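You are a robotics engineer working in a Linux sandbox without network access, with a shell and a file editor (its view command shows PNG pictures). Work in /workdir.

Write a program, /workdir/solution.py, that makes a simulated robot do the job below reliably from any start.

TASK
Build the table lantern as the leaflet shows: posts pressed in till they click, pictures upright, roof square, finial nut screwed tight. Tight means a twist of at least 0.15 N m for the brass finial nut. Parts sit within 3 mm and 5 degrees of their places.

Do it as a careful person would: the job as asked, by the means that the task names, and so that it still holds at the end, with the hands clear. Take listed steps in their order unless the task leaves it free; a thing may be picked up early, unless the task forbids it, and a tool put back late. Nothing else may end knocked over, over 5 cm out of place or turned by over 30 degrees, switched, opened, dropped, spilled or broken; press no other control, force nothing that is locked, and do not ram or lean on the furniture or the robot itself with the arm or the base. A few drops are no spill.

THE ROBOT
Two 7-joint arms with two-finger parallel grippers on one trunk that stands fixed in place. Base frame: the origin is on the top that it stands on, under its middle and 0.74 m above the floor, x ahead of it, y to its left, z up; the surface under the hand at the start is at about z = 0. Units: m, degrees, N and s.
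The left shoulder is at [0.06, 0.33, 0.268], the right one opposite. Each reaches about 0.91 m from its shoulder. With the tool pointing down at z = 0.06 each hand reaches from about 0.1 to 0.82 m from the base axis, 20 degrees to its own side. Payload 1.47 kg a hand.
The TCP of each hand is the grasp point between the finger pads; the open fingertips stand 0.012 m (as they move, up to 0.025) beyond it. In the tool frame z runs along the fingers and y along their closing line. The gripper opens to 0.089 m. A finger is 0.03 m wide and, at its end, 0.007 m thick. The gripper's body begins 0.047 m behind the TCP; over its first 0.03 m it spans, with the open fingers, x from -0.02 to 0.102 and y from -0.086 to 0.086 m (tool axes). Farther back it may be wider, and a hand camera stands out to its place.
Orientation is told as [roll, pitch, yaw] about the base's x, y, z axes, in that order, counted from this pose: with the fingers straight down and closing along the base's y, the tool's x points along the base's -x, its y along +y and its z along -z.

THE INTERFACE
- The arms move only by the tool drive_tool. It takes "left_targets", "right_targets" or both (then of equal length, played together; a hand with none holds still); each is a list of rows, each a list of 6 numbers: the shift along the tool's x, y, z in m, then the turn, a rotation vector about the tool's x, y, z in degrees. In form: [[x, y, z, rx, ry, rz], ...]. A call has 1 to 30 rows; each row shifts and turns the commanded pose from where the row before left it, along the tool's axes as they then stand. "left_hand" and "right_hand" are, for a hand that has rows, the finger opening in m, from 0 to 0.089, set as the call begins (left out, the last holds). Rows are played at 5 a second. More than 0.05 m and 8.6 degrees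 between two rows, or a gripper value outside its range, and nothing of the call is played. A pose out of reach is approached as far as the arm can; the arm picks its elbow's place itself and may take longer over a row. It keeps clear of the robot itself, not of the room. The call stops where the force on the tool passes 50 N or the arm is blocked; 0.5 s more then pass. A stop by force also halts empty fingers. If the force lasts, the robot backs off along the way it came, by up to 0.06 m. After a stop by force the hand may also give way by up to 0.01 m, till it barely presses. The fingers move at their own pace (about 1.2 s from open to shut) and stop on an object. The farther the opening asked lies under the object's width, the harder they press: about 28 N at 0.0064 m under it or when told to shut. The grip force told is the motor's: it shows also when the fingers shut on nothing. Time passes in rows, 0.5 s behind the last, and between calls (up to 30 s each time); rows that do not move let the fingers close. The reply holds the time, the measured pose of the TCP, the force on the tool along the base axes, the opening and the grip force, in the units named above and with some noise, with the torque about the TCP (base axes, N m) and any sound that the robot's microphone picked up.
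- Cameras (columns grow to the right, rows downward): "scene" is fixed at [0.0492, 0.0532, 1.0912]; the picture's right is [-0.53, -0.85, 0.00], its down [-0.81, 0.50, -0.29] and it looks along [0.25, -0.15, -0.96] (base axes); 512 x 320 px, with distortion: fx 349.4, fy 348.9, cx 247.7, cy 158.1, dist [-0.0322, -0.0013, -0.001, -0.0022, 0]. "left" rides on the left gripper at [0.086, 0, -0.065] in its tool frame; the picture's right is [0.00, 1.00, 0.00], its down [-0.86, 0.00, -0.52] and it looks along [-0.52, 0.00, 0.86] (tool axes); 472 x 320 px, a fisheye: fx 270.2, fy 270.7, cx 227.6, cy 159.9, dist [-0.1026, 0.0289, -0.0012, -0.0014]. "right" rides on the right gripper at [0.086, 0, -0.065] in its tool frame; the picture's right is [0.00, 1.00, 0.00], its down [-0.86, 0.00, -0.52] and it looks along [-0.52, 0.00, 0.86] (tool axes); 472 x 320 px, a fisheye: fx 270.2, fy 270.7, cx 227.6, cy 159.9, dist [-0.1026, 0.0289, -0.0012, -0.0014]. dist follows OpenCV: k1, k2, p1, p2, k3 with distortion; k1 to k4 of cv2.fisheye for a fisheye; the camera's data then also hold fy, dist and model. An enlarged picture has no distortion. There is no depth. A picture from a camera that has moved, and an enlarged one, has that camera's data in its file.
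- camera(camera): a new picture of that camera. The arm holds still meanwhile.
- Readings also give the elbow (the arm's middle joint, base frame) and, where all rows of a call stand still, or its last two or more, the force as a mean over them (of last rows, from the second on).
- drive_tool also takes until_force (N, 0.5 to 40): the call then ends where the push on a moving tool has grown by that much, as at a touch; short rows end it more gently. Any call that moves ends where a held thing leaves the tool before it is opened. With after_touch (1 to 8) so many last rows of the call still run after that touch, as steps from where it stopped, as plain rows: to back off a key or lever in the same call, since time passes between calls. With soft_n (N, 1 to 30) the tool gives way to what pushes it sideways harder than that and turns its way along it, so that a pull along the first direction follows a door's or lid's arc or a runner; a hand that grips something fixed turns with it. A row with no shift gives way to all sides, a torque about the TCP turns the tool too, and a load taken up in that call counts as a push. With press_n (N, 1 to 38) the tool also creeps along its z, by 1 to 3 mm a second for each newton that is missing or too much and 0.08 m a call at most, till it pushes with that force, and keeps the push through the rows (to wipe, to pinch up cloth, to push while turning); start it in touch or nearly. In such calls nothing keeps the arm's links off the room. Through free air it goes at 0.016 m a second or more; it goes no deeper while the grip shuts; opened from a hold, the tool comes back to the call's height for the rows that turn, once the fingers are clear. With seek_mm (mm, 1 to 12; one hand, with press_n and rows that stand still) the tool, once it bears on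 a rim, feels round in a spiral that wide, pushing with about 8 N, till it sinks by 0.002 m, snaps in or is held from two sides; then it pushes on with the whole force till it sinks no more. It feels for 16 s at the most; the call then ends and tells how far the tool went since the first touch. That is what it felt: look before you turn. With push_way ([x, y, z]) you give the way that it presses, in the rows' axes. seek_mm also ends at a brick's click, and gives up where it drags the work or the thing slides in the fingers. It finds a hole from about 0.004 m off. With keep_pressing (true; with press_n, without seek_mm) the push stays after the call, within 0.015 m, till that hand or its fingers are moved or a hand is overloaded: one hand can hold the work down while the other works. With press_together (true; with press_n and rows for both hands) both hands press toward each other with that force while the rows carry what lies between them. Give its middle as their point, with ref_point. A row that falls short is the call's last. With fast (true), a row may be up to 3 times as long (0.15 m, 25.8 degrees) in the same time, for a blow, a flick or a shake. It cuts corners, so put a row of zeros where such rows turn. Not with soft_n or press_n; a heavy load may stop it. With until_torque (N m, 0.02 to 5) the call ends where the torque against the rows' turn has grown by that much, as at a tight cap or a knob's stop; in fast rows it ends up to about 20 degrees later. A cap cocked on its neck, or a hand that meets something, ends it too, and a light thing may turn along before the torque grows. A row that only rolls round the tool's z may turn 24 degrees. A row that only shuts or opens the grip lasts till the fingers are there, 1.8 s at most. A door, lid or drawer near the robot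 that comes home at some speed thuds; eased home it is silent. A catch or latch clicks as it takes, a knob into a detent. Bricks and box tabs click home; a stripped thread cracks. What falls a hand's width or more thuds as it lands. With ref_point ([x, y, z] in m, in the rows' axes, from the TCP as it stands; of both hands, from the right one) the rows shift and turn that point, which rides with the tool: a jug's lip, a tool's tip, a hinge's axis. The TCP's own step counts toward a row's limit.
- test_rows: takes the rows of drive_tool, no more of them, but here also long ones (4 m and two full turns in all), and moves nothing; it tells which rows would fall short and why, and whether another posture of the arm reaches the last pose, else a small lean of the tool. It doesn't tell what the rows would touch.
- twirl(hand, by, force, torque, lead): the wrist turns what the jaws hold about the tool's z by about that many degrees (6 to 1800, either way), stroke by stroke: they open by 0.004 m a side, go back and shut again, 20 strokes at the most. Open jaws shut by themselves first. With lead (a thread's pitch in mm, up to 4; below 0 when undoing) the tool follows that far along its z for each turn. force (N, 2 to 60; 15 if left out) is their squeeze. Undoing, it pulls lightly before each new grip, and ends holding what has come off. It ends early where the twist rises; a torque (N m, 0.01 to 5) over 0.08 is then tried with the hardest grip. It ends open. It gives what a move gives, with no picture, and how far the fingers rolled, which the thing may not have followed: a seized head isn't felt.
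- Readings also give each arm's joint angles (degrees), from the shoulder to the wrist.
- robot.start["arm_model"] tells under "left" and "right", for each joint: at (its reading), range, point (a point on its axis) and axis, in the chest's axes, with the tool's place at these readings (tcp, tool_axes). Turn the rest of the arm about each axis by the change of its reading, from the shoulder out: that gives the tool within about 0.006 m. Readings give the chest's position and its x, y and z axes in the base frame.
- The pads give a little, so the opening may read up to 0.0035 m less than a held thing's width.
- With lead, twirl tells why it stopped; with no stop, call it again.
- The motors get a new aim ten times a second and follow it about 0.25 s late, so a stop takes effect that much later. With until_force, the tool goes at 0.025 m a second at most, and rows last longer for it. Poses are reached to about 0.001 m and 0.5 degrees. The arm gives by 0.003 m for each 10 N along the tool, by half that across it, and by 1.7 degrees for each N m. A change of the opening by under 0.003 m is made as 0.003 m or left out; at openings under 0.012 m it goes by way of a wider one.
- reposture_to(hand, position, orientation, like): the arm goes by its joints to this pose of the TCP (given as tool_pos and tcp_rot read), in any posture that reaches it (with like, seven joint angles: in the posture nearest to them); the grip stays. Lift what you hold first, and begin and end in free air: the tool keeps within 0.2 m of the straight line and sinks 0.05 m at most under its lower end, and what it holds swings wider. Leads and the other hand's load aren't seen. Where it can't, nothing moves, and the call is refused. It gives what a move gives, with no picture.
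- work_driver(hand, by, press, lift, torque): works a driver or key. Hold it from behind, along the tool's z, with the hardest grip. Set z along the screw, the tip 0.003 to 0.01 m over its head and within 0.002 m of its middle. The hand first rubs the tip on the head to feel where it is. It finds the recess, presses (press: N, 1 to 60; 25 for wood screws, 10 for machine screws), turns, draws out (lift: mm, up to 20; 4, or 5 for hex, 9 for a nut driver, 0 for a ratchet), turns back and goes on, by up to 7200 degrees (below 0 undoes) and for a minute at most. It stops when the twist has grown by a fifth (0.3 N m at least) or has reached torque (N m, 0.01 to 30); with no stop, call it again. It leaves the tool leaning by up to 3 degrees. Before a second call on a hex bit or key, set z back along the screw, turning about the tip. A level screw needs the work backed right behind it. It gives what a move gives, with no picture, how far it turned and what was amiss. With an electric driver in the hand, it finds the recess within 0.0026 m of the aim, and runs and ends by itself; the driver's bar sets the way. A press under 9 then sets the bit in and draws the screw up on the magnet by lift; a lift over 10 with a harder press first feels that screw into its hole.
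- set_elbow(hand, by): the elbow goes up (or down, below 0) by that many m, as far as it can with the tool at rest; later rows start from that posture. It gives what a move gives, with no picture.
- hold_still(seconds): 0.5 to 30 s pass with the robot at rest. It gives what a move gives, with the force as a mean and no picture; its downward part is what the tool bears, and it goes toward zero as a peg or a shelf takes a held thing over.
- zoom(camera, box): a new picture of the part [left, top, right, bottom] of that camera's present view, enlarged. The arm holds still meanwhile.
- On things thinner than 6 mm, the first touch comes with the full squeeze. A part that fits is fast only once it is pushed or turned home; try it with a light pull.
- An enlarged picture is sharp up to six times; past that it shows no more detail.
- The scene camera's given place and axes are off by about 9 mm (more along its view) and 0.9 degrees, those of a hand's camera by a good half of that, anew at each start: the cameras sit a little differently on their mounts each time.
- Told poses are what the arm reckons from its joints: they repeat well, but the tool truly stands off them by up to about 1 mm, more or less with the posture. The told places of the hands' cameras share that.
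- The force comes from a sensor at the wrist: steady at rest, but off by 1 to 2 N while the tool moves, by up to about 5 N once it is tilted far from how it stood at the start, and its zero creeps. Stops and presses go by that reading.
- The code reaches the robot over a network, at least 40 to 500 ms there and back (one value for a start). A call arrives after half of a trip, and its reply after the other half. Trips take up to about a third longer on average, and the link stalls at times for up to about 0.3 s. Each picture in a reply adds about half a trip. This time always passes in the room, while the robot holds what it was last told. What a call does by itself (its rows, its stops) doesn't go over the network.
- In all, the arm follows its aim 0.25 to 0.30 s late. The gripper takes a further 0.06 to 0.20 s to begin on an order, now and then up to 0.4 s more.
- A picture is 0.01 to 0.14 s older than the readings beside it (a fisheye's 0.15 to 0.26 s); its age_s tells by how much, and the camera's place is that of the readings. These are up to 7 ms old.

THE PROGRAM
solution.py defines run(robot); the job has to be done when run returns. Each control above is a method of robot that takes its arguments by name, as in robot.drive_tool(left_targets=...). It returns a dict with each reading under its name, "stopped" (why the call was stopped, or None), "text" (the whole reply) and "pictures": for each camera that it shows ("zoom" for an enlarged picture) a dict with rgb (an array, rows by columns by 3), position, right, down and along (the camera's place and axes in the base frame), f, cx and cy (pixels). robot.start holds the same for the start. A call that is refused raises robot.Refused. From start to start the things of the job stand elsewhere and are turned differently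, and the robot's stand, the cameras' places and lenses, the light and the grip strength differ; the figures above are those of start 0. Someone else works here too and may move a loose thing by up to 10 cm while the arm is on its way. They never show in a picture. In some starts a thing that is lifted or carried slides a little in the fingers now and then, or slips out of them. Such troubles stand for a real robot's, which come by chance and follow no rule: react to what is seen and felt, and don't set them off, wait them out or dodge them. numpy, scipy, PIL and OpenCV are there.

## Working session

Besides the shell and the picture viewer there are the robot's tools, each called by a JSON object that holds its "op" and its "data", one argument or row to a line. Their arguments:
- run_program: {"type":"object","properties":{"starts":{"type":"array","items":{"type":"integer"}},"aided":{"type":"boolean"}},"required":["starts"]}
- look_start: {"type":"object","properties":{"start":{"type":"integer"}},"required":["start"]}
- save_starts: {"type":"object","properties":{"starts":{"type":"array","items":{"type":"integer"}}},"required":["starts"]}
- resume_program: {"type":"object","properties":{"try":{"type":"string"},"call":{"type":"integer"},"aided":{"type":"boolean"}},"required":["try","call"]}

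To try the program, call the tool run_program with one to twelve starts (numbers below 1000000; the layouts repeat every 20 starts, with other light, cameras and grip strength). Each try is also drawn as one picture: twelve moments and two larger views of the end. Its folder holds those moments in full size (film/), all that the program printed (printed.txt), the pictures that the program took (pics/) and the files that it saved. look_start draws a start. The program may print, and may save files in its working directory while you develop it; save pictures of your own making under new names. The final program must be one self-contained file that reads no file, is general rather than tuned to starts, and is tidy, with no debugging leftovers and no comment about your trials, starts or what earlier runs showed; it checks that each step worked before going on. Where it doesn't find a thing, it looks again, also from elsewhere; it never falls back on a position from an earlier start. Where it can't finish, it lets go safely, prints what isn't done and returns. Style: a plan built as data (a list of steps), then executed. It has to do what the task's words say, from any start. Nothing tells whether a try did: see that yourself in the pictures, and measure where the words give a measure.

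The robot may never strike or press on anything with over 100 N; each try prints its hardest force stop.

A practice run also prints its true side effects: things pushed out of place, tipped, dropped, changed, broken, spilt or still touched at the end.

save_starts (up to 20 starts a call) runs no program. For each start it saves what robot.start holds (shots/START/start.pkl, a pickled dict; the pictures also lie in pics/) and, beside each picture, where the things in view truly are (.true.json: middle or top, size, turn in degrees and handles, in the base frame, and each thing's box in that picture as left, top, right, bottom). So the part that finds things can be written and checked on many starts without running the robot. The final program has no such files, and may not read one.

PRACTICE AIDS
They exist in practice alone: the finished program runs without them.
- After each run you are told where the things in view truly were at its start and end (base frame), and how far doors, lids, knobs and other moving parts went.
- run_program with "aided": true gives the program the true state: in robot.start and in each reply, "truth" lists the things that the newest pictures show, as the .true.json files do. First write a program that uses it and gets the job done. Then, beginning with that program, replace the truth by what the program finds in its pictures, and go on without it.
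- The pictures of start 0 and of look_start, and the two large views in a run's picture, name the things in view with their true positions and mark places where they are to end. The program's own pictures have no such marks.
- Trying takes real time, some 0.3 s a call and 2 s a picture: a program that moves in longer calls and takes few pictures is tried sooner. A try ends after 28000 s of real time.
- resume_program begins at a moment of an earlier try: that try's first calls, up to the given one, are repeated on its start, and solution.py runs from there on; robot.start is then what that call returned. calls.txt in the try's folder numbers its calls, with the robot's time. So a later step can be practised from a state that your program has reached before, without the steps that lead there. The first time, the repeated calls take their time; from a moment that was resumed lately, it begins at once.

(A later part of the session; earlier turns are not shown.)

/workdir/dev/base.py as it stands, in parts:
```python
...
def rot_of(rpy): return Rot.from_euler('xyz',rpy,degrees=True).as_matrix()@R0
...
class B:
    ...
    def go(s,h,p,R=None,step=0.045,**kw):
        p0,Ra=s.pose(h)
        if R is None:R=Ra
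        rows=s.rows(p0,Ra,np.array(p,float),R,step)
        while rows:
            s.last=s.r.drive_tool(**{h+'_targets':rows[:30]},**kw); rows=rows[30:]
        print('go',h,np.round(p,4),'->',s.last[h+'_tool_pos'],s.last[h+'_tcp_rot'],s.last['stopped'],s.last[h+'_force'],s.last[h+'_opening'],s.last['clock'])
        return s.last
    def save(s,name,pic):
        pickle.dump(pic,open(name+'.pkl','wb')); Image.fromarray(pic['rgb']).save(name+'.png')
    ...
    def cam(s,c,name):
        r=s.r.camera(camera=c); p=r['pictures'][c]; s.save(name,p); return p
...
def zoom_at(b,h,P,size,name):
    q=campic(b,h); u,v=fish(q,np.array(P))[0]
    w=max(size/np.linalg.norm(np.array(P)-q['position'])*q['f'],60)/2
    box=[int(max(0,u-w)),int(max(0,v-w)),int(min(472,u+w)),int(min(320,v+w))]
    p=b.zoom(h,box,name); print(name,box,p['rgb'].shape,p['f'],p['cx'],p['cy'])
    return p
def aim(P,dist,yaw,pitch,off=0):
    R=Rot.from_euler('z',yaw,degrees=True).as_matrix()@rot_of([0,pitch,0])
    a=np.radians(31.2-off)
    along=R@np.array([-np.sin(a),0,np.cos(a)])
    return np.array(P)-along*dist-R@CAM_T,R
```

View /workdir/v/a.png

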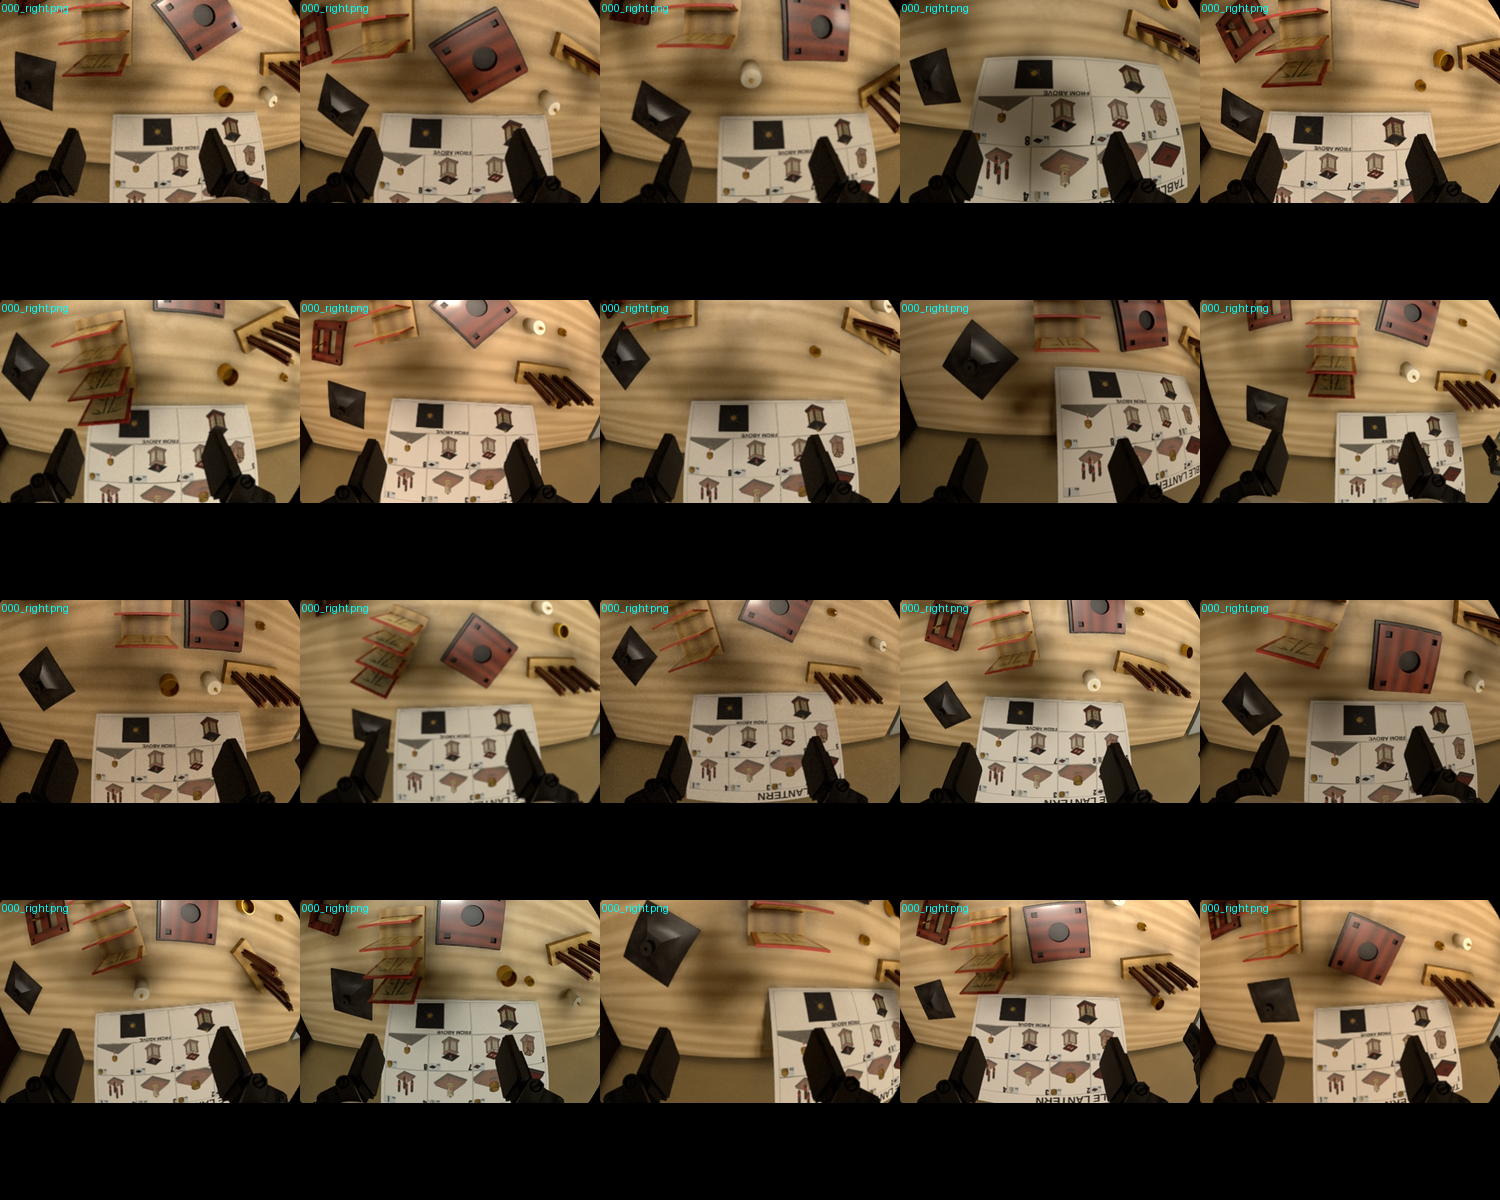

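```bash
cd /workdir; cat dev/base.py > solution.py; cat >> solution.py <<'EOF'
def run(robot):
    b=B(robot)
    b.go('left',[0.3,0.35,0.36])
    def show(t,r,h='right'): print(t,r['clock'],r[h+'_tool_pos'],r[h+'_tcp_rot'],r[h+'_force'],r[h+'_torque'],r[h+'_opening'],r[h+'_gripper_force']); b.last=r
    b.go('right',[0.35,-0.15,0.3],rot_of([0,0,-30]))
    for i in range(3): show('hold',robot.hold_still(seconds=0.5))
    for i in range(3): show('zero',robot.drive_tool(right_targets=[[0]*6]))
    for i in range(4): b.go('right',[0.35,-0.15,0.3],rot_of([0,0,-30]))
    for i in range(5): show('x+.2',robot.drive_tool(right_targets=[[0.0002,0,0,0,0,0]]))
    for i in range(5): show('x-.2',robot.drive_tool(right_targets=[[-0.0002,0,0,0,0,0]]))
    for i in range(4): show('rx+.1',robot.drive_tool(right_targets=[[0,0,0,0.1,0,0]]))
    for i in range(4): show('z+5',robot.drive_tool(right_targets=[[0,0,0.005,0,0,0]]))
    for i in range(2): show('z+30',robot.drive_tool(right_targets=[[0,0,0.01,0,0,0]]*3))
    for i in range(2): show('z-30',robot.drive_tool(right_targets=[[0,0,-0.01,0,0,0]]*3))
    for i in range(2): show('z+30f',robot.drive_tool(right_targets=[[0,0,0.01,0,0,0]]*3,until_force=5))
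    b.go('right',[0.35,-0.15,0.32],rot_of([0,0,-30]))
    for o in [0.06,0.04,0.02,0.01,0.0]:
        show('open%g'%o,robot.drive_tool(right_targets=[[0]*6],right_hand=o))
        b.cam('right','f%d'%(o*1000))
    r=robot.test_rows(right_targets=[[0,0,0,0,0,200]]); print(r)
    r=robot.test_rows(right_targets=[[0,0,0,0,0,-200]]); print(r['text'])
    P=[0.31,-0.115,0.03]
    n=0
    for yaw,d,pitch,off in [(0,0.3,0,5),(-45,0.25,0,10),(-90,0.3,0,0),(-135,0.25,0,10),(-180,0.3,0,5),(-180,0.27,25,0),(-90,0.33,-15,-5),(-30,0.3,25,10),(-20,0.4,0,15)]:
        p,R=aim(P,d,yaw,pitch,off)
        if p[2]<0.21: p,R=aim(P,d+(0.21-p[2])*1.2,yaw,pitch,off)
        b.go('right',p,R); b.last=robot.hold_still(seconds=0.5); print(b.last['right_joint angles'],b.last["text"].split('\n')[-3])
        q=zoom_at(b,'right',P,0.21,f'r{n}'); q['read']={k:v for k,v in b.last.items() if k!='pictures'}; b.save(f'r{n}',q); n+=1
    b.go('right',[0.4,-0.45,0.35],rot_of([0,0,-20]))
    robot.drive_tool(left_targets=[[0]*6],left_hand=0.0)
    n=0
    for yaw,d,pitch,off in [(0,0.3,0,5),(45,0.27,0,10),(90,0.3,0,0),(135,0.27,0,10),(180,0.3,0,5),(180,0.27,25,0),(90,0.33,-15,-5),(30,0.3,25,10),(20,0.4,0,15)]:
        p,R=aim(P,d,yaw,pitch,off)
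        if p[2]<0.22: p,R=aim(P,d+(0.22-p[2])*1.2,yaw,pitch,off)
        b.go('left',p,R); b.last=robot.hold_still(seconds=0.5); print(b.last['left_joint angles'],b.last["text"].split('\n')[-3])
        q=zoom_at(b,'left',P,0.21,f'l{n}'); q['read']={k:v for k,v in b.last.items() if k!='pictures'}; b.save(f'l{n}',q); n+=1
EOF
```

```text
(no output)
```

{"op": "run_program", "data": {
  "starts": [0]
}}

```text
start 0: the program ran to its end; ended at 126 s after 105 calls; force stops 0; side effects: none; picture: runs/005_start0/film.png
truly, at the start (base frame, m): lantern base middle [0.31, -0.115, 0.015], turned -53.0 degrees; painted panel middle [0.257, -0.303, 0.076], turned -92.0 degrees; painted panel middle [0.301, -0.304, 0.076], turned -92.0 degrees; painted panel middle [0.349, -0.306, 0.076], turned -92.0 degrees; painted panel middle [0.397, -0.307, 0.076], turned -92.0 degrees; brass candle socket middle [0.498, -0.036, 0.017], turned 4.0 degrees; battery candle middle [0.488, 0.114, 0.04], turned -23.0 degrees; lantern top frame middle [0.193, -0.49, 0.036], turned -171.0 degrees; lantern roof middle [0.457, -0.538, 0.022], turned -109.0 degrees; lantern post middle [0.37, 0.244, 0.092], turned -79.0 degrees; lantern post middle [0.379, 0.195, 0.092], turned -79.0 degrees; lantern post middle [0.389, 0.146, 0.092], turned -79.0 degrees; lantern post middle [0.399, 0.097, 0.092], turned -79.0 degrees; brass finial nut middle [0.212, 0.21, 0.015], turned -138.0 degrees; panel holder middle [0.327, -0.305, 0.015], turned -92.0 degrees; leaflet middle [0.654, -0.1, 0.133], turned -90.0 degrees
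truly, at the end (base frame, m): lantern base middle [0.31, -0.115, 0.015], turned -53.0 degrees; painted panel middle [0.257, -0.303, 0.076], turned -92.0 degrees; painted panel middle [0.301, -0.304, 0.076], turned -92.0 degrees; painted panel middle [0.349, -0.306, 0.076], turned -92.0 degrees; painted panel middle [0.397, -0.307, 0.076], turned -92.0 degrees; brass candle socket middle [0.498, -0.036, 0.017], turned 4.0 degrees; battery candle middle [0.488, 0.114, 0.04], turned -23.0 degrees; lantern top frame middle [0.193, -0.49, 0.036], turned -171.0 degrees; lantern roof middle [0.457, -0.538, 0.022], turned -109.0 degrees; lantern post middle [0.37, 0.244, 0.092], turned -79.0 degrees; lantern post middle [0.379, 0.195, 0.092], turned -79.0 degrees; lantern post middle [0.389, 0.146, 0.092], turned -79.0 degrees; lantern post middle [0.399, 0.097, 0.092], turned -79.0 degrees; brass finial nut middle [0.212, 0.21, 0.015], turned -138.0 degrees; panel holder middle [0.327, -0.305, 0.015], turned -92.0 degrees; leaflet middle [0.654, -0.1, 0.133], turned -90.0 degrees
-0.2, -0.6] 0.0 83.0
[57.0, -31.2, -9.0, 125.4, -4.5, 85.8, -110.4] right_elbow: [0.0079, -0.4252, 0.545]
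r8 [156, 19, 298, 161] (472, 472, 3) 759.9 237.9 468.0
go right [ 0.4  -0.45  0.35] -> [0.4, -0.4504, 0.351] [0.1, 0.0, -19.9] None [0.4, 0.0, -0.2] 0.0 87.4
go left [ 0.2635 -0.115   0.2342] -> [0.2636, -0.1156, 0.2343] [0.1, 0.1, 0.3] None [0.0, 0.3, 0.4] 0.0 92.4
[65.9, 3.6, -0.7, 111.8, 0.1, 64.5, -114.6] right_elbow: [-0.0181, -0.47, 0.519]
l0 [131, 39, 321, 228] (472, 472, 3) 573.3 240.4 307.3
go left [ 0.3008 -0.1242  0.2204] -> [0.3007, -0.1246, 0.2205] [0.2, 0.1, 45.0] None [0.4, 0.1, -0.2] 0.0 96.2
[64.7, 9.0, -2.8, 107.3, 0.7, 63.9, -73.5] right_elbow: [-0.0181, -0.47, 0.519]
l1 [122, 8, 329, 215] (472, 472, 3) 485.7 241.4 355.2
go left [ 0.31   -0.1844  0.2216] -> [0.3099, -0.1844, 0.2213] [-0.3, -0.2, 90.0] None [0.2, 0.3, -0.2] 0.0 100.0
[71.7, 20.1, -8.9, 92.3, 2.9, 67.9, -27.9] right_elbow: [-0.0181, -0.47, 0.519]
l2 [132, 62, 322, 252] (472, 472, 3) 594.9 237.5 243.9
go left [ 0.3192 -0.1242  0.2204] -> [0.3184, -0.1244, 0.2202] [0.1, 0.1, 135.1] None [0.4, 0.2, 0.2] 0.0 103.8
[73.2, 10.6, -13.8, 105.6, 2.9, 63.9, 13.4] right_elbow: [-0.0181, -0.47, 0.519]
l3 [121, 8, 328, 215] (472, 472, 3) 485.7 244.2 355.4
go left [ 0.3565 -0.115   0.2342] -> [0.357, -0.1141, 0.2342] [0.1, -0.3, -179.8] None [0.0, 0.0, 0.0] 0.0 107.5
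[76.2, 13.1, -22.2, 100.7, 5.6, 67.4, 52.3] right_elbow: [-0.0181, -0.47, 0.519]
l4 [132, 39, 321, 228] (472, 472, 3) 577.0 238.9 307.4
go left [ 0.2909 -0.115   0.2232] -> [0.2916, -0.1161, 0.2234] [-0.3, 25.0, 179.8] None [-0.1, 0.0, 0.2] 0.0 110.9
[88.8, 1.3, -17.5, 120.4, -29.3, 53.8, 87.8] right_elbow: [-0.0181, -0.47, 0.519]
l5 [128, 61, 323, 256] (472, 472, 3) 576.2 241.6 239.6
go left [ 0.31   -0.2945  0.2141] -> [0.3074, -0.2709, 0.2151] [-3.7, -10.5, 102.2] None [-0.2, 0.6, 0.7] 0.0 116.0
[70.6, 61.2, -4.1, 24.0, -1.9, 104.7, -10.1] right_elbow: [-0.0181, -0.47, 0.519]
l6 [126, 99, 292, 264] (472, 472, 3) 679.2 293.5 169.1
go left [ 0.3709 -0.0798  0.2341] -> [0.37, -0.0801, 0.2354] [-0.1, 25.0, 29.8] None [0.1, 0.4, -0.4] 0.0 120.8
[38.5, 13.5, 4.6, 100.6, 23.6, 75.1, -115.0] right_elbow: [-0.0181, -0.47, 0.519]
l7 [132, 17, 320, 206] (472, 472, 3) 554.9 240.4 364.5
go left [ 0.2859 -0.1238  0.3491] -> [0.287, -0.1232, 0.3487] [0.0, -0.2, 20.5] None [0.4, 0.1, -0.1] 0.0 124.0
[51.6, 6.0, 12.9, 90.2, -1.6, 83.9, -95.3] right_elbow: [-0.0181, -0.47, 0.519]
l8 [155, 16, 297, 158] (472, 472, 3) 753.6 241.4 477.2
```

```bash
cd /workdir; cat $(ls -d runs/* | tail -1)/printed.txt | cut -c1-900
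```

```text
go left [0.3  0.35 0.36] -> [0.3003, 0.3498, 0.3598] [-0.3, -0.1, 0.2] None [-0.2, 0.3, 0.2] 0.0889 1.8
go right [ 0.35 -0.15  0.3 ] -> [0.3497, -0.1501, 0.3001] [-0.1, 0.1, -30.0] None [0.0, 0.0, 0.1] 0.0889 3.4
hold 4.6 [0.3498, -0.1501, 0.2997] [-0.1, 0.0, -29.9] [0.1, -0.1, -0.2] [0.02, 0.01, 0.0] 0.0889 0.0
hold 5.8 [0.3498, -0.1501, 0.2996] [-0.2, 0.0, -29.9] [-0.1, -0.1, 0.2] [0.02, -0.02, 0.0] 0.0889 0.1
hold 7.0 [0.3498, -0.1501, 0.2996] [-0.2, 0.0, -29.9] [0.0, -0.2, 0.0] [0.03, 0.0, 0.0] 0.0889 0.1
zero 7.9 [0.3498, -0.1501, 0.2996] [-0.2, 0.0, -29.9] [0.1, -0.2, 0.0] [0.04, 0.01, -0.01] 0.0889 0.0
zero 8.9 [0.3498, -0.1501, 0.2996] [-0.2, 0.0, -29.9] [0.0, -0.2, 0.0] [0.04, 0.01, -0.01] 0.0889 0.1
zero 9.8 [0.3498, -0.1501, 0.2996] [-0.2, 0.0, -29.9] [0.0, -0.1, 0.2] [0.02, 0.0, -0.01] 0.0889 0.1
go right [ 0.35 -0.15  0.3 ] -> [0.3507, -0.1505, 0.3009] [0.4, 0.0, -29.9] None [0.0, -0.2, 0.1] 0.0889 10.7
go right [ 0.35 -0.15  0.3 ] -> [0.3498, -0.1499, 0.2994] [-0.2, 0.0, -29.9] None [0.1, -0.3, 0.2] 0.0889 11.7
go right [ 0.35 -0.15  0.3 ] -> [0.3497, -0.15, 0.3006] [-0.1, 0.0, -30.4] None [0.1, -0.2, 0.0] 0.0889 12.6
go right [ 0.35 -0.15  0.3 ] -> [0.3498, -0.1501, 0.2997] [0.3, 0.0, -29.9] None [0.2, 0.1, 0.1] 0.0889 13.5
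x+.2 14.4 [0.3499, -0.1501, 0.2998] [0.3, 0.0, -29.9] [0.1, 0.0, -0.1] [-0.01, 0.01, 0.0] 0.0889 0.0
x+.2 15.3 [0.3499, -0.1501, 0.2998] [0.3, 0.0, -29.9] [0.2, -0.1, 0.0] [0.02, 0.03, 0.01] 0.0889 0.0
x+.2 16.3 [0.3498, -0.1501, 0.2998] [0.3, 0.0, -29.9] [0.1, -0.1, -0.1] [0.01, 0.03, 0.0] 0.0889 0.0
x+.2 17.2 [0.3489, -0.1495, 0.2997] [0.3, 0.0, -29.9] [0.2, 0.0, 0.1] [0.0, 0.03, 0.01] 0.0889 0.1
x+.2 18.1 [0.349, -0.1495, 0.2997] [0.3, 0.0, -29.9] [0.2, 0.0, 0.1] [0.0, 0.04, 0.0] 0.0889 0.0
x-.2 19.3 [0.349, -0.1495, 0.2997] [0.3, 0.0, -29.9] [0.3, 0.0, 0.2] [-0.01, 0.05, 0.01] 0.0889 0.0
x-.2 20.2 [0.349, -0.1495, 0.2997] [0.3, 0.0, -29.9] [0.2, 0.0, 0.2] [0.0, 0.03, 0.01] 0.0889 0.1
x-.2 21.2 [0.3498, -0.1502, 0.2995] [0.3, 0.0, -29.9] [0.2, 0.0, 0.2] [0.0, 0.04, 0.0] 0.0889 0.0
x-.2 22.1 [0.3497, -0.1501, 0.2995] [0.3, 0.0, -29.9] [0.1, 0.0, 0.1] [-0.01, 0.02, 0.0] 0.0889 0.1
x-.2 23.0 [0.3497, -0.1501, 0.2995] [0.3, 0.0, -29.9] [0.2, -0.2, 0.2] [0.02, 0.03, -0.01] 0.0889 0.1
rx+.1 24.0 [0.3497, -0.1501, 0.2995] [0.3, 0.0, -29.9] [0.3, 0.1, 0.2] [-0.03, 0.05, 0.0] 0.0889 0.1
rx+.1 24.9 [0.3499, -0.15, 0.2995] [-0.2, 0.0, -29.9] [0.0, 0.1, -0.1] [-0.01, 0.0, 0.0] 0.0889 0.1
rx+.1 25.8 [0.3498, -0.15, 0.2994] [-0.2, 0.0, -29.9] [0.2, 0.2, -0.1] [-0.03, 0.03, 0.0] 0.0889 0.1
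rx+.1 26.7 [0.3498, -0.15, 0.2994] [-0.2, 0.0, -29.9] [0.1, 0.0, -0.2] [0.0, 0.02, 0.0] 0.0889 0.1
z+5 27.6 [0.3499, -0.1498, 0.2948] [-0.2, 0.1, -29.9] [0.1, 0.0, 0.1] [0.0, 0.02, 0.01] 0.0889 0.1
z+5 28.6 [0.3499, -0.1499, 0.2899] [-0.2, 0.0, -30.0] [0.1, 0.1, 0.2] [-0.01, 0.01, 0.0] 0.0889 0.0
z+5 29.5 [0.3494, -0.1497, 0.2842] [-0.2, 0.1, -29.9] [0.2, 0.3, 0.1] [-0.05, 0.02, 0.0] 0.0889 0.1
z+5 30.4 [0.3505, -0.1501, 0.2794] [-0.2, 0.0, -29.9] [0.2, 0.2, -0.1] [-0.03, 0.02, 0.0] 0.0889 0.1
z+30 31.9 [0.3499, -0.1505, 0.2501] [-0.2, 0.1, -30.0] [0.1, 0.0, 0.2] [-0.01, 0.01, 0.01] 0.0889 0.1
z+30 33.2 [0.3494, -0.1503, 0.2196] [-0.2, 0.1, -30.0] [0.1, 0.0, 0.0] [-0.01, 0.01, 0.0] 0.0889 0.1
z-30 34.5 [0.3495, -0.1501, 0.2497] [-0.1, 0.0, -29.9] [0.3, -0.1, -0.1] [0.01, 0.05, -0.01] 0.0889 0.0
z-30 35.8 [0.3496, -0.1497, 0.2795] [-0.1, 0.0, -29.9] [0.1, 0.2, -0.1] [-0.03, 0.01, 0.0] 0.0889 0.1
z+30f 37.7 [0.3497, -0.1499, 0.2492] [-0.2, 0.1, -30.0] [0.2, -0.1, 0.2] [0.0, 0.03, 0.0] 0.0889 0.1
z+30f 39.7 [0.3496, -0.1502, 0.2198] [-0.2, 0.0, -29.9] [0.3, 0.0, 0.1] [0.0, 0.05, 0.0] 0.0889 0.1
go right [ 0.35 -0.15  0.32] -> [0.3506, -0.1502, 0.32] [0.0, 0.0, -29.9] None [0.4, -0.2, 0.1] 0.0889 41.1
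open0.06 42.8 [0.3499, -0.1497, 0.32] [-0.1, 0.0, -29.9] [0.4, -0.1, -0.2] [0.02, 0.05, -0.01] 0.0601 0.1
open0.04 44.5 [0.3499, -0.1497, 0.32] [-0.1, 0.0, -29.9] [0.3, -0.1, -0.3] [0.02, 0.05, 0.0] 0.0402 0.1
open0.02 46.3 [0.3499, -0.1497, 0.32] [-0.1, 0.0, -29.9] [0.3, -0.3, -0.1] [0.05, 0.04, -0.01] 0.0199 0.0
open0.01 48.0 [0.3499, -0.1497, 0.3199] [-0.1, 0.0, -29.9] [0.3, -0.3, -0.2] [0.05, 0.04, 0.0] 0.0101 0.0
open0 49.7 [0.3499, -0.1497, 0.3199] [-0.1, 0.0, -29.9] [0.4, -0.2, -0.1] [0.03, 0.06, -0.01] 0.0 22.6
{'stopped': None, 'text': 'every row is in reach', 'every row is in reach': '', 'pictures': {}}
right hand would fall short: row 1 (row 1: the arm would meet the robot's body; short by 0.0 m and 62.0 degrees; another posture of the arm reaches the last pose)
go right [ 0.2635 -0.115   0.2342] -> [0.2644, -0.1148, 0.2344] [-0.1, -0.2, 0.0] None [0.3, -0.1, 0.0] 0.0 51.9
[80.5, -40.5, -28.2, 146.5, -19.0, 71.4, -115.2] right_elbow: [0.059, -0.487, 0.521]
r0 [133, 41, 322, 230] (472, 472, 3) 578.8 236.1 302.2
go right [ 0.3032 -0.1082  0.2114] -> [0.3033, -0.1077, 0.2118] [-0.1, 0.1, -44.9] None [0.3, 0.0, 0.3] 0.0 55.7
[71.3, -29.7, -26.0, 144.7, -14.0, 63.2, -80.5] right_elbow: [0.0479, -0.4359, 0.5459]
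r1 [120, 6, 335, 221] (472, 472, 3) 462.0 236.0 346.9
go right [ 0.31   -0.0456  0.2216] -> [0.3106, -0.0457, 0.222] [0.0, 0.0, -90.0] None [0.3, -0.1, 0.0] 0.0 59.5
[66.3, -17.8, -16.4, 135.4, -5.5, 61.7, -36.9] right_elbow: [0.0571, -0.3738, 0.562]
r2 [132, 65, 321, 254] (472, 472, 3) 600.8 238.9 236.9
go right [ 0.3168 -0.1082  0.2114] -> [0.317, -0.1082, 0.2117] [-0.2, 0.0, -135.1] None [0.1, 0.0, -0.1] 0.0 63.3
[56.5, -25.3, -14.4, 143.3, -6.8, 61.4, 1.7] right_elbow: [0.027, -0.403, 0.5551]
r3 [121, 6, 335, 220] (472, 472, 3) 464.5 234.7 348.5
go right [ 0.3565 -0.115   0.2342] -> [0.3558, -0.1153, 0.2339] [0.1, 0.1, -180.0] None [0.1, 0.2, -0.3] 0.0 67.0
[46.4, -20.6, -9.4, 136.3, -3.8, 64.1, 39.1] right_elbow: [0.0279, -0.3759, 0.561]
r4 [132, 41, 321, 231] (472, 472, 3) 578.8 238.8 301.0
go right [ 0.2896 -0.115   0.2113] -> [0.2897, -0.115, 0.2118] [0.1, 25.2, 179.8] None [0.4, 0.1, 0.1] 0.0 70.3
[45.9, -43.8, 8.5, 161.9, -19.1, 47.7, 64.2] right_elbow: [-0.0609, -0.444, 0.5149]
r5 [125, 59, 329, 262] (472, 472, 3) 545.0 237.5 234.3
go right [0.31   0.0551 0.2066] -> [0.3097, 0.0554, 0.2059] [-0.4, -15.2, -89.9] None [0.2, -0.4, -0.2] 0.0 75.4
[61.9, 9.6, -1.4, 107.4, -7.1, 76.5, -27.0] right_elbow: [0.109, -0.2418, 0.548]
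r6 [146, 102, 310, 266] (472, 472, 3) 692.1 234.5 162.1
go right [ 0.3709 -0.1502  0.2341] -> [0.3711, -0.15, 0.234] [0.6, 24.9, -29.8] None [0.1, -0.3, -0.4] 0.0 79.7
[51.8, -10.8, -31.6, 125.9, 14.0, 79.2, -133.2] right_elbow: [0.0751, -0.3548, 0.564]
r7 [131, 18, 320, 207] (472, 472, 3) 552.9 241.8 361.5
go right [ 0.2859 -0.1062  0.3491] -> [0.2864, -0.1064, 0.3488] [-0.1, 0.0, -20.0] None [0.2, -0.2, -0.6] 0.0 83.0
[57.0, -31.2, -9.0, 125.4, -4.5, 85.8, -110.4] right_elbow: [0.0079, -0.4252, 0.545]
r8 [156, 19, 298, 161] (472, 472, 3) 759.9 237.9 468.0
go right [ 0.4  -0.45  0.35] -> [0.4, -0.4504, 0.351] [0.1, 0.0, -19.9] None [0.4, 0.0, -0.2] 0.0 87.4
go left [ 0.2635 -0.115   0.2342] -> [0.2636, -0.1156, 0.2343] [0.1, 0.1, 0.3] None [0.0, 0.3, 0.4] 0.0 92.4
[65.9, 3.6, -0.7, 111.8, 0.1, 64.5, -114.6] right_elbow: [-0.0181, -0.47, 0.519]
l0 [131, 39, 321, 228] (472, 472, 3) 573.3 240.4 307.3
go left [ 0.3008 -0.1242  0.2204] -> [0.3007, -0.1246, 0.2205] [0.2, 0.1, 45.0] None [0.4, 0.1, -0.2] 0.0 96.2
[64.7, 9.0, -2.8, 107.3, 0.7, 63.9, -73.5] right_elbow: [-0.0181, -0.47, 0.519]
l1 [122, 8, 329, 215] (472, 472, 3) 485.7 241.4 355.2
go left [ 0.31   -0.1844  0.2216] -> [0.3099, -0.1844, 0.2213] [-0.3, -0.2, 90.0] None [0.2, 0.3, -0.2] 0.0 100.0
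[71.7, 20.1, -8.9, 92.3, 2.9, 67.9, -27.9] right_elbow: [-0.0181, -0.47, 0.519]
l2 [132, 62, 322, 252] (472, 472, 3) 594.9 237.5 243.9
go left [ 0.3192 -0.1242  0.2204] -> [0.3184, -0.1244, 0.2202] [0.1, 0.1, 135.1] None [0.4, 0.2, 0.2] 0.0 103.8
[73.2, 10.6, -13.8, 105.6, 2.9, 63.9, 13.4] right_elbow: [-0.0181, -0.47, 0.519]
l3 [121, 8, 328, 215] (472, 472, 3) 485.7 244.2 355.4
go left [ 0.3565 -0.115   0.2342] -> [0.357, -0.1141, 0.2342] [0.1, -0.3, -179.8] None [0.0, 0.0, 0.0] 0.0 107.5
[76.2, 13.1, -22.2, 100.7, 5.6, 67.4, 52.3] right_elbow: [-0.0181, -0.47, 0.519]
l4 [132, 39, 321, 228] (472, 472, 3) 577.0 238.9 307.4
go left [ 0.2909 -0.115   0.2232] -> [0.2916, -0.1161, 0.2234] [-0.3, 25.0, 179.8] None [-0.1, 0.0, 0.2] 0.0 110.9
[88.8, 1.3, -17.5, 120.4, -29.3, 53.8, 87.8] right_elbow: [-0.0181, -0.47, 0.519]
l5 [128, 61, 323, 256] (472, 472, 3) 576.2 241.6 239.6
go left [ 0.31   -0.2945  0.2141] -> [0.3074, -0.2709, 0.2151] [-3.7, -10.5, 102.2] None [-0.2, 0.6, 0.7] 0.0 116.0
[70.6, 61.2, -4.1, 24.0, -1.9, 104.7, -10.1] right_elbow: [-0.0181, -0.47, 0.519]
l6 [126, 99, 292, 264] (472, 472, 3) 679.2 293.5 169.1
go left [ 0.3709 -0.0798  0.2341] -> [0.37, -0.0801, 0.2354] [-0.1, 25.0, 29.8] None [0.1, 0.4, -0.4] 0.0 120.8
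[38.5, 13.5, 4.6, 100.6, 23.6, 75.1, -115.0] right_elbow: [-0.0181, -0.47, 0.519]
l7 [132, 17, 320, 206] (472, 472, 3) 554.9 240.4 364.5
go left [ 0.2859 -0.1238  0.3491] -> [0.287, -0.1232, 0.3487] [0.0, -0.2, 20.5] None [0.4, 0.1, -0.1] 0.0 124.0
[51.6, 6.0, 12.9, 90.2, -1.6, 83.9, -95.3] right_elbow: [-0.0181, -0.47, 0.519]
l8 [155, 16, 297, 158] (472, 472, 3) 753.6 241.4 477.2
```

```bash
cd /workdir; cat dev/base.py > solution.py; cat >> solution.py <<'EOF'
def run(robot):
    b=B(robot)
    b.go('left',[0.3,0.35,0.36])
    def show(t,r,h='right'): print(t,r[h+'_tool_pos'],r[h+'_tcp_rot'],r[h+'_joint angles']); b.last=r
    b.go('right',[0.35,-0.15,0.3],rot_of([0,0,0]))
    for ax,s,n in [(0,0.00025,12),(0,-0.00025,8),(1,0.00025,12),(2,0.00025,10),(3,0.1,12),(3,-0.1,8),(4,0.1,10),(5,0.1,10)]:
        for i in range(n):
            row=[0]*6; row[ax]=s
            show(f'{ax} {s}',robot.drive_tool(right_targets=[row]))
    for i in range(5): show('wig',robot.drive_tool(right_targets=[[0,0,-0.005,0,0,0],[0,0,0.005,0,0,0]]))
    for i in range(5): show('wig2',robot.drive_tool(right_targets=[[0,0,-0.005,0,0,0],[0.0002,0,0.005,0,0,0]]))
EOF
```

```text
(no output)
```

{"op": "run_program", "data": {
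  "starts": [0]
}}

```text
start 0: the program ran to its end; ended at 91 s after 94 calls; force stops 0; side effects: none; picture: runs/006_start0/film.png
truly, at the start (base frame, m): lantern base middle [0.31, -0.115, 0.015], turned -53.0 degrees; painted panel middle [0.257, -0.303, 0.076], turned -92.0 degrees; painted panel middle [0.301, -0.304, 0.076], turned -92.0 degrees; painted panel middle [0.349, -0.306, 0.076], turned -92.0 degrees; painted panel middle [0.397, -0.307, 0.076], turned -92.0 degrees; brass candle socket middle [0.498, -0.036, 0.017], turned 4.0 degrees; battery candle middle [0.488, 0.114, 0.04], turned -23.0 degrees; lantern top frame middle [0.193, -0.49, 0.036], turned -171.0 degrees; lantern roof middle [0.457, -0.538, 0.022], turned -109.0 degrees; lantern post middle [0.37, 0.244, 0.092], turned -79.0 degrees; lantern post middle [0.379, 0.195, 0.092], turned -79.0 degrees; lantern post middle [0.389, 0.146, 0.092], turned -79.0 degrees; lantern post middle [0.399, 0.097, 0.092], turned -79.0 degrees; brass finial nut middle [0.212, 0.21, 0.015], turned -138.0 degrees; panel holder middle [0.327, -0.305, 0.015], turned -92.0 degrees; leaflet middle [0.654, -0.1, 0.133], turned -90.0 degrees
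truly, at the end (base frame, m): lantern base middle [0.31, -0.115, 0.015], turned -53.0 degrees; painted panel middle [0.257, -0.303, 0.076], turned -92.0 degrees; painted panel middle [0.301, -0.304, 0.076], turned -92.0 degrees; painted panel middle [0.349, -0.306, 0.076], turned -92.0 degrees; painted panel middle [0.397, -0.307, 0.076], turned -92.0 degrees; brass candle socket middle [0.498, -0.036, 0.017], turned 4.0 degrees; battery candle middle [0.488, 0.114, 0.04], turned -23.0 degrees; lantern top frame middle [0.193, -0.49, 0.036], turned -171.0 degrees; lantern roof middle [0.457, -0.538, 0.022], turned -109.0 degrees; lantern post middle [0.37, 0.244, 0.092], turned -79.0 degrees; lantern post middle [0.379, 0.195, 0.092], turned -79.0 degrees; lantern post middle [0.389, 0.146, 0.092], turned -79.0 degrees; lantern post middle [0.399, 0.097, 0.092], turned -79.0 degrees; brass finial nut middle [0.212, 0.21, 0.015], turned -138.0 degrees; panel holder middle [0.327, -0.305, 0.015], turned -92.0 degrees; leaflet middle [0.654, -0.1, 0.133], turned -90.0 degrees
80.1, -34.7, -36.8, 129.5, -20.3, 80.7, -128.0]
4 0.1 [0.3496, -0.1479, 0.2984] [-0.4, 0.3, 0.1] [80.1, -34.7, -36.8, 129.5, -20.3, 80.7, -128.0]
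4 0.1 [0.3496, -0.1479, 0.2984] [-0.4, 0.3, 0.1] [80.1, -34.7, -36.8, 129.5, -20.3, 80.7, -128.0]
4 0.1 [0.3497, -0.148, 0.2983] [-0.2, 0.7, 0.1] [80.2, -34.7, -37.1, 129.4, -19.9, 80.8, -128.3]
4 0.1 [0.3497, -0.1479, 0.2983] [-0.2, 0.7, 0.1] [80.2, -34.7, -37.1, 129.4, -19.9, 80.8, -128.3]
4 0.1 [0.3497, -0.1479, 0.2983] [-0.2, 0.7, 0.1] [80.2, -34.7, -37.1, 129.4, -19.9, 80.8, -128.3]
5 0.1 [0.3497, -0.1479, 0.2983] [-0.2, 0.7, 0.1] [80.2, -34.7, -37.1, 129.4, -19.9, 80.8, -128.3]
5 0.1 [0.3497, -0.1479, 0.2982] [-0.6, 1.0, -0.4] [80.2, -34.1, -37.1, 129.0, -19.7, 81.1, -127.9]
5 0.1 [0.3498, -0.1478, 0.2983] [-0.6, 1.0, -0.4] [80.2, -34.1, -37.1, 129.0, -19.7, 81.1, -128.0]
5 0.1 [0.3498, -0.1478, 0.2983] [-0.6, 1.0, -0.4] [80.2, -34.1, -37.1, 129.0, -19.7, 81.1, -128.0]
5 0.1 [0.3498, -0.1478, 0.2983] [-0.6, 1.0, -0.4] [80.2, -34.1, -37.1, 129.0, -19.7, 81.1, -128.0]
5 0.1 [0.3498, -0.1478, 0.2983] [-0.6, 1.0, -0.4] [80.2, -34.1, -37.1, 129.0, -19.7, 81.1, -128.0]
5 0.1 [0.3498, -0.1478, 0.2983] [-0.6, 1.0, -0.4] [80.2, -34.1, -37.1, 129.0, -19.7, 81.1, -128.0]
5 0.1 [0.3498, -0.1478, 0.2982] [-0.6, 1.0, -0.9] [80.1, -34.1, -37.1, 129.0, -19.6, 81.1, -127.5]
5 0.1 [0.3498, -0.1478, 0.2982] [-0.6, 1.0, -0.9] [80.1, -34.1, -37.1, 129.0, -19.6, 81.1, -127.5]
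5 0.1 [0.3498, -0.1478, 0.2982] [-0.6, 1.0, -0.9] [80.1, -34.1, -37.1, 129.0, -19.6, 81.1, -127.5]
wig [0.3496, -0.1479, 0.298] [-0.6, 1.0, -0.9] [80.0, -34.0, -37.0, 129.0, -19.6, 81.1, -127.6]
wig [0.3494, -0.1477, 0.2983] [-0.6, 1.0, -0.8] [81.2, -34.6, -37.8, 129.0, -20.2, 81.4, -126.9]
wig [0.3496, -0.1479, 0.2982] [-0.6, 1.0, -0.9] [81.1, -34.5, -37.8, 129.0, -20.2, 81.3, -127.0]
wig [0.3497, -0.1478, 0.2984] [-0.6, 1.0, -0.9] [81.1, -34.5, -37.7, 128.9, -20.1, 81.4, -127.0]
wig [0.3499, -0.1476, 0.2983] [-0.6, 1.0, -0.9] [81.0, -34.4, -37.7, 128.9, -20.1, 81.3, -127.0]
wig2 [0.3488, -0.1482, 0.2982] [-0.6, 1.0, -0.9] [80.8, -34.6, -37.5, 129.1, -20.1, 81.3, -127.0]
wig2 [0.3488, -0.1479, 0.2979] [-0.6, 1.0, -0.9] [80.8, -34.5, -37.4, 129.1, -20.0, 81.3, -127.0]
wig2 [0.3489, -0.1482, 0.2981] [-0.6, 1.0, -0.9] [80.7, -34.5, -37.4, 129.1, -20.0, 81.3, -127.1]
wig2 [0.3482, -0.1479, 0.2989] [-0.6, 1.0, -0.9] [80.6, -34.5, -37.2, 129.0, -19.9, 81.4, -127.0]
wig2 [0.3478, -0.1479, 0.2982] [-0.6, 1.0, -0.9] [80.5, -34.5, -37.2, 129.2, -19.9, 81.3, -127.1]
```

```bash
cd /workdir; cat $(ls -d runs/* | tail -1)/printed.txt | head -62 | cut -c1-200
```

```text
go left [0.3  0.35 0.36] -> [0.3007, 0.3493, 0.3612] [-0.1, 0.0, 0.2] None [-0.1, 0.1, 0.2] 0.0889 2.4
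go right [ 0.35 -0.15  0.3 ] -> [0.3492, -0.1502, 0.3006] [-0.1, -0.1, 0.1] None [0.0, 0.0, 0.2] 0.0889 3.8
0 0.00025 [0.3493, -0.1505, 0.3001] [0.0, 0.1, 0.1] [79.9, -35.6, -36.7, 129.8, -20.6, 80.8, -128.0]
0 0.00025 [0.3493, -0.1505, 0.3001] [0.0, 0.1, 0.1] [79.9, -35.6, -36.7, 129.8, -20.6, 80.8, -128.0]
0 0.00025 [0.3493, -0.1505, 0.3001] [0.0, 0.1, 0.1] [79.9, -35.6, -36.7, 129.8, -20.6, 80.8, -128.0]
0 0.00025 [0.3493, -0.1505, 0.3001] [0.0, 0.1, 0.1] [79.9, -35.6, -36.7, 129.8, -20.6, 80.8, -128.0]
0 0.00025 [0.3493, -0.1505, 0.3001] [0.0, 0.1, 0.1] [79.9, -35.6, -36.7, 129.8, -20.6, 80.8, -128.0]
0 0.00025 [0.3485, -0.1499, 0.3002] [0.0, 0.0, 0.1] [79.9, -35.7, -36.5, 129.9, -20.6, 80.8, -127.8]
0 0.00025 [0.3485, -0.15, 0.3002] [0.0, 0.1, 0.1] [79.9, -35.7, -36.6, 129.9, -20.6, 80.8, -127.8]
0 0.00025 [0.3485, -0.15, 0.3002] [0.0, 0.1, 0.1] [79.9, -35.7, -36.6, 129.9, -20.6, 80.8, -127.8]
0 0.00025 [0.3485, -0.15, 0.3002] [0.0, 0.1, 0.1] [79.9, -35.7, -36.6, 129.9, -20.6, 80.8, -127.8]
0 0.00025 [0.3485, -0.15, 0.3002] [0.0, 0.1, 0.1] [79.9, -35.7, -36.6, 129.9, -20.6, 80.8, -127.8]
0 0.00025 [0.3481, -0.1507, 0.3] [0.0, 0.1, 0.1] [79.8, -35.9, -36.5, 130.0, -20.6, 80.8, -127.8]
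0 0.00025 [0.3472, -0.1504, 0.3] [0.0, 0.0, 0.1] [79.8, -35.9, -36.3, 130.1, -20.6, 80.8, -127.7]
0 -0.00025 [0.3472, -0.1505, 0.3] [0.0, 0.1, 0.1] [79.8, -35.9, -36.4, 130.1, -20.6, 80.8, -127.7]
0 -0.00025 [0.3481, -0.1507, 0.3001] [0.0, 0.1, 0.1] [79.8, -35.9, -36.5, 130.0, -20.6, 80.8, -127.8]
0 -0.00025 [0.348, -0.1507, 0.3001] [0.0, 0.1, 0.1] [79.8, -35.9, -36.5, 130.0, -20.6, 80.8, -127.8]
0 -0.00025 [0.348, -0.1507, 0.3001] [0.0, 0.1, 0.1] [79.8, -35.9, -36.5, 130.0, -20.6, 80.8, -127.8]
0 -0.00025 [0.3486, -0.1499, 0.3] [0.0, 0.1, 0.1] [79.9, -35.7, -36.6, 129.9, -20.6, 80.7, -127.9]
0 -0.00025 [0.3485, -0.1499, 0.2999] [0.0, 0.1, 0.1] [79.9, -35.7, -36.5, 129.9, -20.6, 80.7, -127.9]
0 -0.00025 [0.3485, -0.1499, 0.2999] [0.0, 0.1, 0.1] [79.9, -35.7, -36.5, 129.9, -20.6, 80.7, -127.9]
0 -0.00025 [0.3493, -0.1505, 0.2998] [0.0, 0.1, 0.1] [79.8, -35.6, -36.7, 129.8, -20.6, 80.7, -128.0]
1 0.00025 [0.3493, -0.1504, 0.2998] [0.0, 0.1, 0.1] [79.8, -35.6, -36.7, 129.8, -20.6, 80.7, -128.0]
1 0.00025 [0.3493, -0.1504, 0.2998] [0.0, 0.1, 0.1] [79.8, -35.6, -36.7, 129.8, -20.6, 80.7, -128.0]
1 0.00025 [0.3493, -0.1504, 0.2998] [0.0, 0.1, 0.1] [79.8, -35.6, -36.7, 129.8, -20.6, 80.7, -128.0]
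1 0.00025 [0.3491, -0.1491, 0.2999] [0.0, 0.0, 0.1] [79.9, -35.4, -36.6, 129.8, -20.5, 80.6, -127.9]
1 0.00025 [0.3491, -0.1492, 0.2999] [0.0, 0.1, 0.1] [79.9, -35.4, -36.6, 129.8, -20.5, 80.6, -127.9]
1 0.00025 [0.3491, -0.1492, 0.2999] [0.0, 0.1, 0.1] [79.9, -35.4, -36.6, 129.8, -20.5, 80.6, -127.9]
1 0.00025 [0.3491, -0.1492, 0.2999] [0.0, 0.1, 0.1] [79.9, -35.4, -36.6, 129.8, -20.5, 80.6, -127.9]
1 0.00025 [0.3491, -0.1492, 0.2999] [0.0, 0.1, 0.1] [79.9, -35.4, -36.6, 129.8, -20.5, 80.6, -127.9]
1 0.00025 [0.3491, -0.1492, 0.2999] [0.0, 0.1, 0.1] [79.9, -35.4, -36.6, 129.8, -20.5, 80.6, -127.9]
1 0.00025 [0.3496, -0.1482, 0.2997] [0.0, 0.1, 0.1] [80.0, -35.2, -36.7, 129.6, -20.4, 80.6, -127.9]
1 0.00025 [0.3496, -0.1482, 0.2998] [0.0, 0.1, 0.1] [80.0, -35.2, -36.7, 129.7, -20.4, 80.6, -127.9]
1 0.00025 [0.3496, -0.1482, 0.2998] [0.0, 0.1, 0.1] [80.0, -35.2, -36.7, 129.7, -20.4, 80.6, -127.9]
2 0.00025 [0.3496, -0.1482, 0.2998] [0.0, 0.1, 0.1] [80.0, -35.2, -36.7, 129.7, -20.4, 80.6, -127.9]
2 0.00025 [0.3496, -0.1482, 0.2998] [0.0, 0.1, 0.1] [80.0, -35.2, -36.7, 129.7, -20.4, 80.6, -127.9]
2 0.00025 [0.3496, -0.1482, 0.2998] [0.0, 0.1, 0.1] [80.0, -35.2, -36.7, 129.7, -20.4, 80.6, -127.9]
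2 0.00025 [0.3496, -0.1482, 0.2998] [0.0, 0.1, 0.1] [80.0, -35.2, -36.7, 129.7, -20.4, 80.6, -127.9]
2 0.00025 [0.3487, -0.1476, 0.2988] [0.0, 0.1, 0.1] [80.0, -35.3, -36.6, 129.9, -20.4, 80.4, -127.8]
2 0.00025 [0.3487, -0.1477, 0.2989] [0.0, 0.1, 0.1] [80.0, -35.3, -36.6, 129.9, -20.4, 80.4, -127.8]
2 0.00025 [0.3487, -0.1477, 0.2988] [0.0, 0.1, 0.1] [80.0, -35.3, -36.6, 129.9, -20.4, 80.4, -127.8]
2 0.00025 [0.3487, -0.1477, 0.2988] [0.0, 0.1, 0.1] [80.0, -35.3, -36.6, 129.9, -20.4, 80.4, -127.8]
2 0.00025 [0.3487, -0.1477, 0.2988] [0.0, 0.1, 0.1] [80.0, -35.3, -36.6, 129.9, -20.4, 80.4, -127.8]
2 0.00025 [0.3487, -0.1477, 0.2988] [0.0, 0.1, 0.1] [80.0, -35.3, -36.6, 129.9, -20.4, 80.4, -127.8]
3 0.1 [0.3487, -0.1477, 0.2988] [0.0, 0.1, 0.1] [80.0, -35.3, -36.6, 129.9, -20.4, 80.4, -127.8]
3 0.1 [0.3497, -0.1484, 0.2978] [0.0, 0.1, 0.1] [80.0, -35.2, -36.8, 130.0, -20.5, 80.2, -127.9]
3 0.1 [0.3497, -0.1483, 0.2979] [0.0, 0.1, 0.1] [80.0, -35.2, -36.8, 130.0, -20.5, 80.2, -127.9]
3 0.1 [0.3497, -0.1483, 0.2979] [0.0, 0.1, 0.1] [80.0, -35.2, -36.8, 130.0, -20.5, 80.2, -127.9]
3 0.1 [0.3497, -0.1481, 0.2979] [-0.7, -0.1, 0.1] [80.0, -34.8, -36.5, 129.7, -20.7, 80.5, -127.7]
3 0.1 [0.3496, -0.1482, 0.2979] [-0.7, -0.1, 0.1] [80.0, -34.8, -36.5, 129.8, -20.7, 80.5, -127.7]
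3 0.1 [0.3496, -0.1481, 0.2979] [-0.7, -0.1, 0.1] [80.0, -34.8, -36.5, 129.8, -20.7, 80.5, -127.7]
3 0.1 [0.3496, -0.1481, 0.2979] [-0.7, -0.1, 0.1] [80.0, -34.8, -36.5, 129.8, -20.7, 80.5, -127.7]
3 0.1 [0.3496, -0.1481, 0.2979] [-0.7, -0.1, 0.1] [80.0, -34.8, -36.5, 129.8, -20.7, 80.5, -127.7]
3 0.1 [0.3496, -0.1481, 0.2979] [-0.7, -0.1, 0.1] [80.0, -34.8, -36.5, 129.8, -20.7, 80.5, -127.7]
3 0.1 [0.3496, -0.1481, 0.2982] [-1.2, 0.2, 0.1] [80.1, -34.3, -36.6, 129.3, -20.5, 81.0, -127.8]
3 0.1 [0.3496, -0.1477, 0.2985] [-1.1, 0.2, 0.1] [80.1, -34.3, -36.5, 129.3, -20.5, 81.0, -127.8]
3 -0.1 [0.3496, -0.1477, 0.2984] [-1.1, 0.2, 0.1] [80.1, -34.3, -36.5, 129.3, -20.5, 81.0, -127.8]
3 -0.1 [0.3496, -0.1477, 0.2984] [-1.1, 0.2, 0.1] [80.1, -34.3, -36.5, 129.3, -20.5, 81.0, -127.8]
3 -0.1 [0.3496, -0.1477, 0.2984] [-1.1, 0.2, 0.1] [80.1, -34.3, -36.5, 129.3, -20.5, 81.0, -127.8]
3 -0.1 [0.3495, -0.1478, 0.2985] [-0.7, -0.1, 0.1] [80.0, -34.8, -36.4, 129.7, -20.6, 80.6, -127.7]
3 -0.1 [0.3495, -0.1478, 0.2984] [-0.7, -0.1, 0.1] [80.0, -34.8, -36.4, 129.7, -20.6, 80.6, -127.7]
3 -0.1 [0.3495, -0.1478, 0.2984] [-0.7, -0.1, 0.1] [80.0, -34.8, -36.4, 129.7, -20.6, 80.6, -127.7]
```

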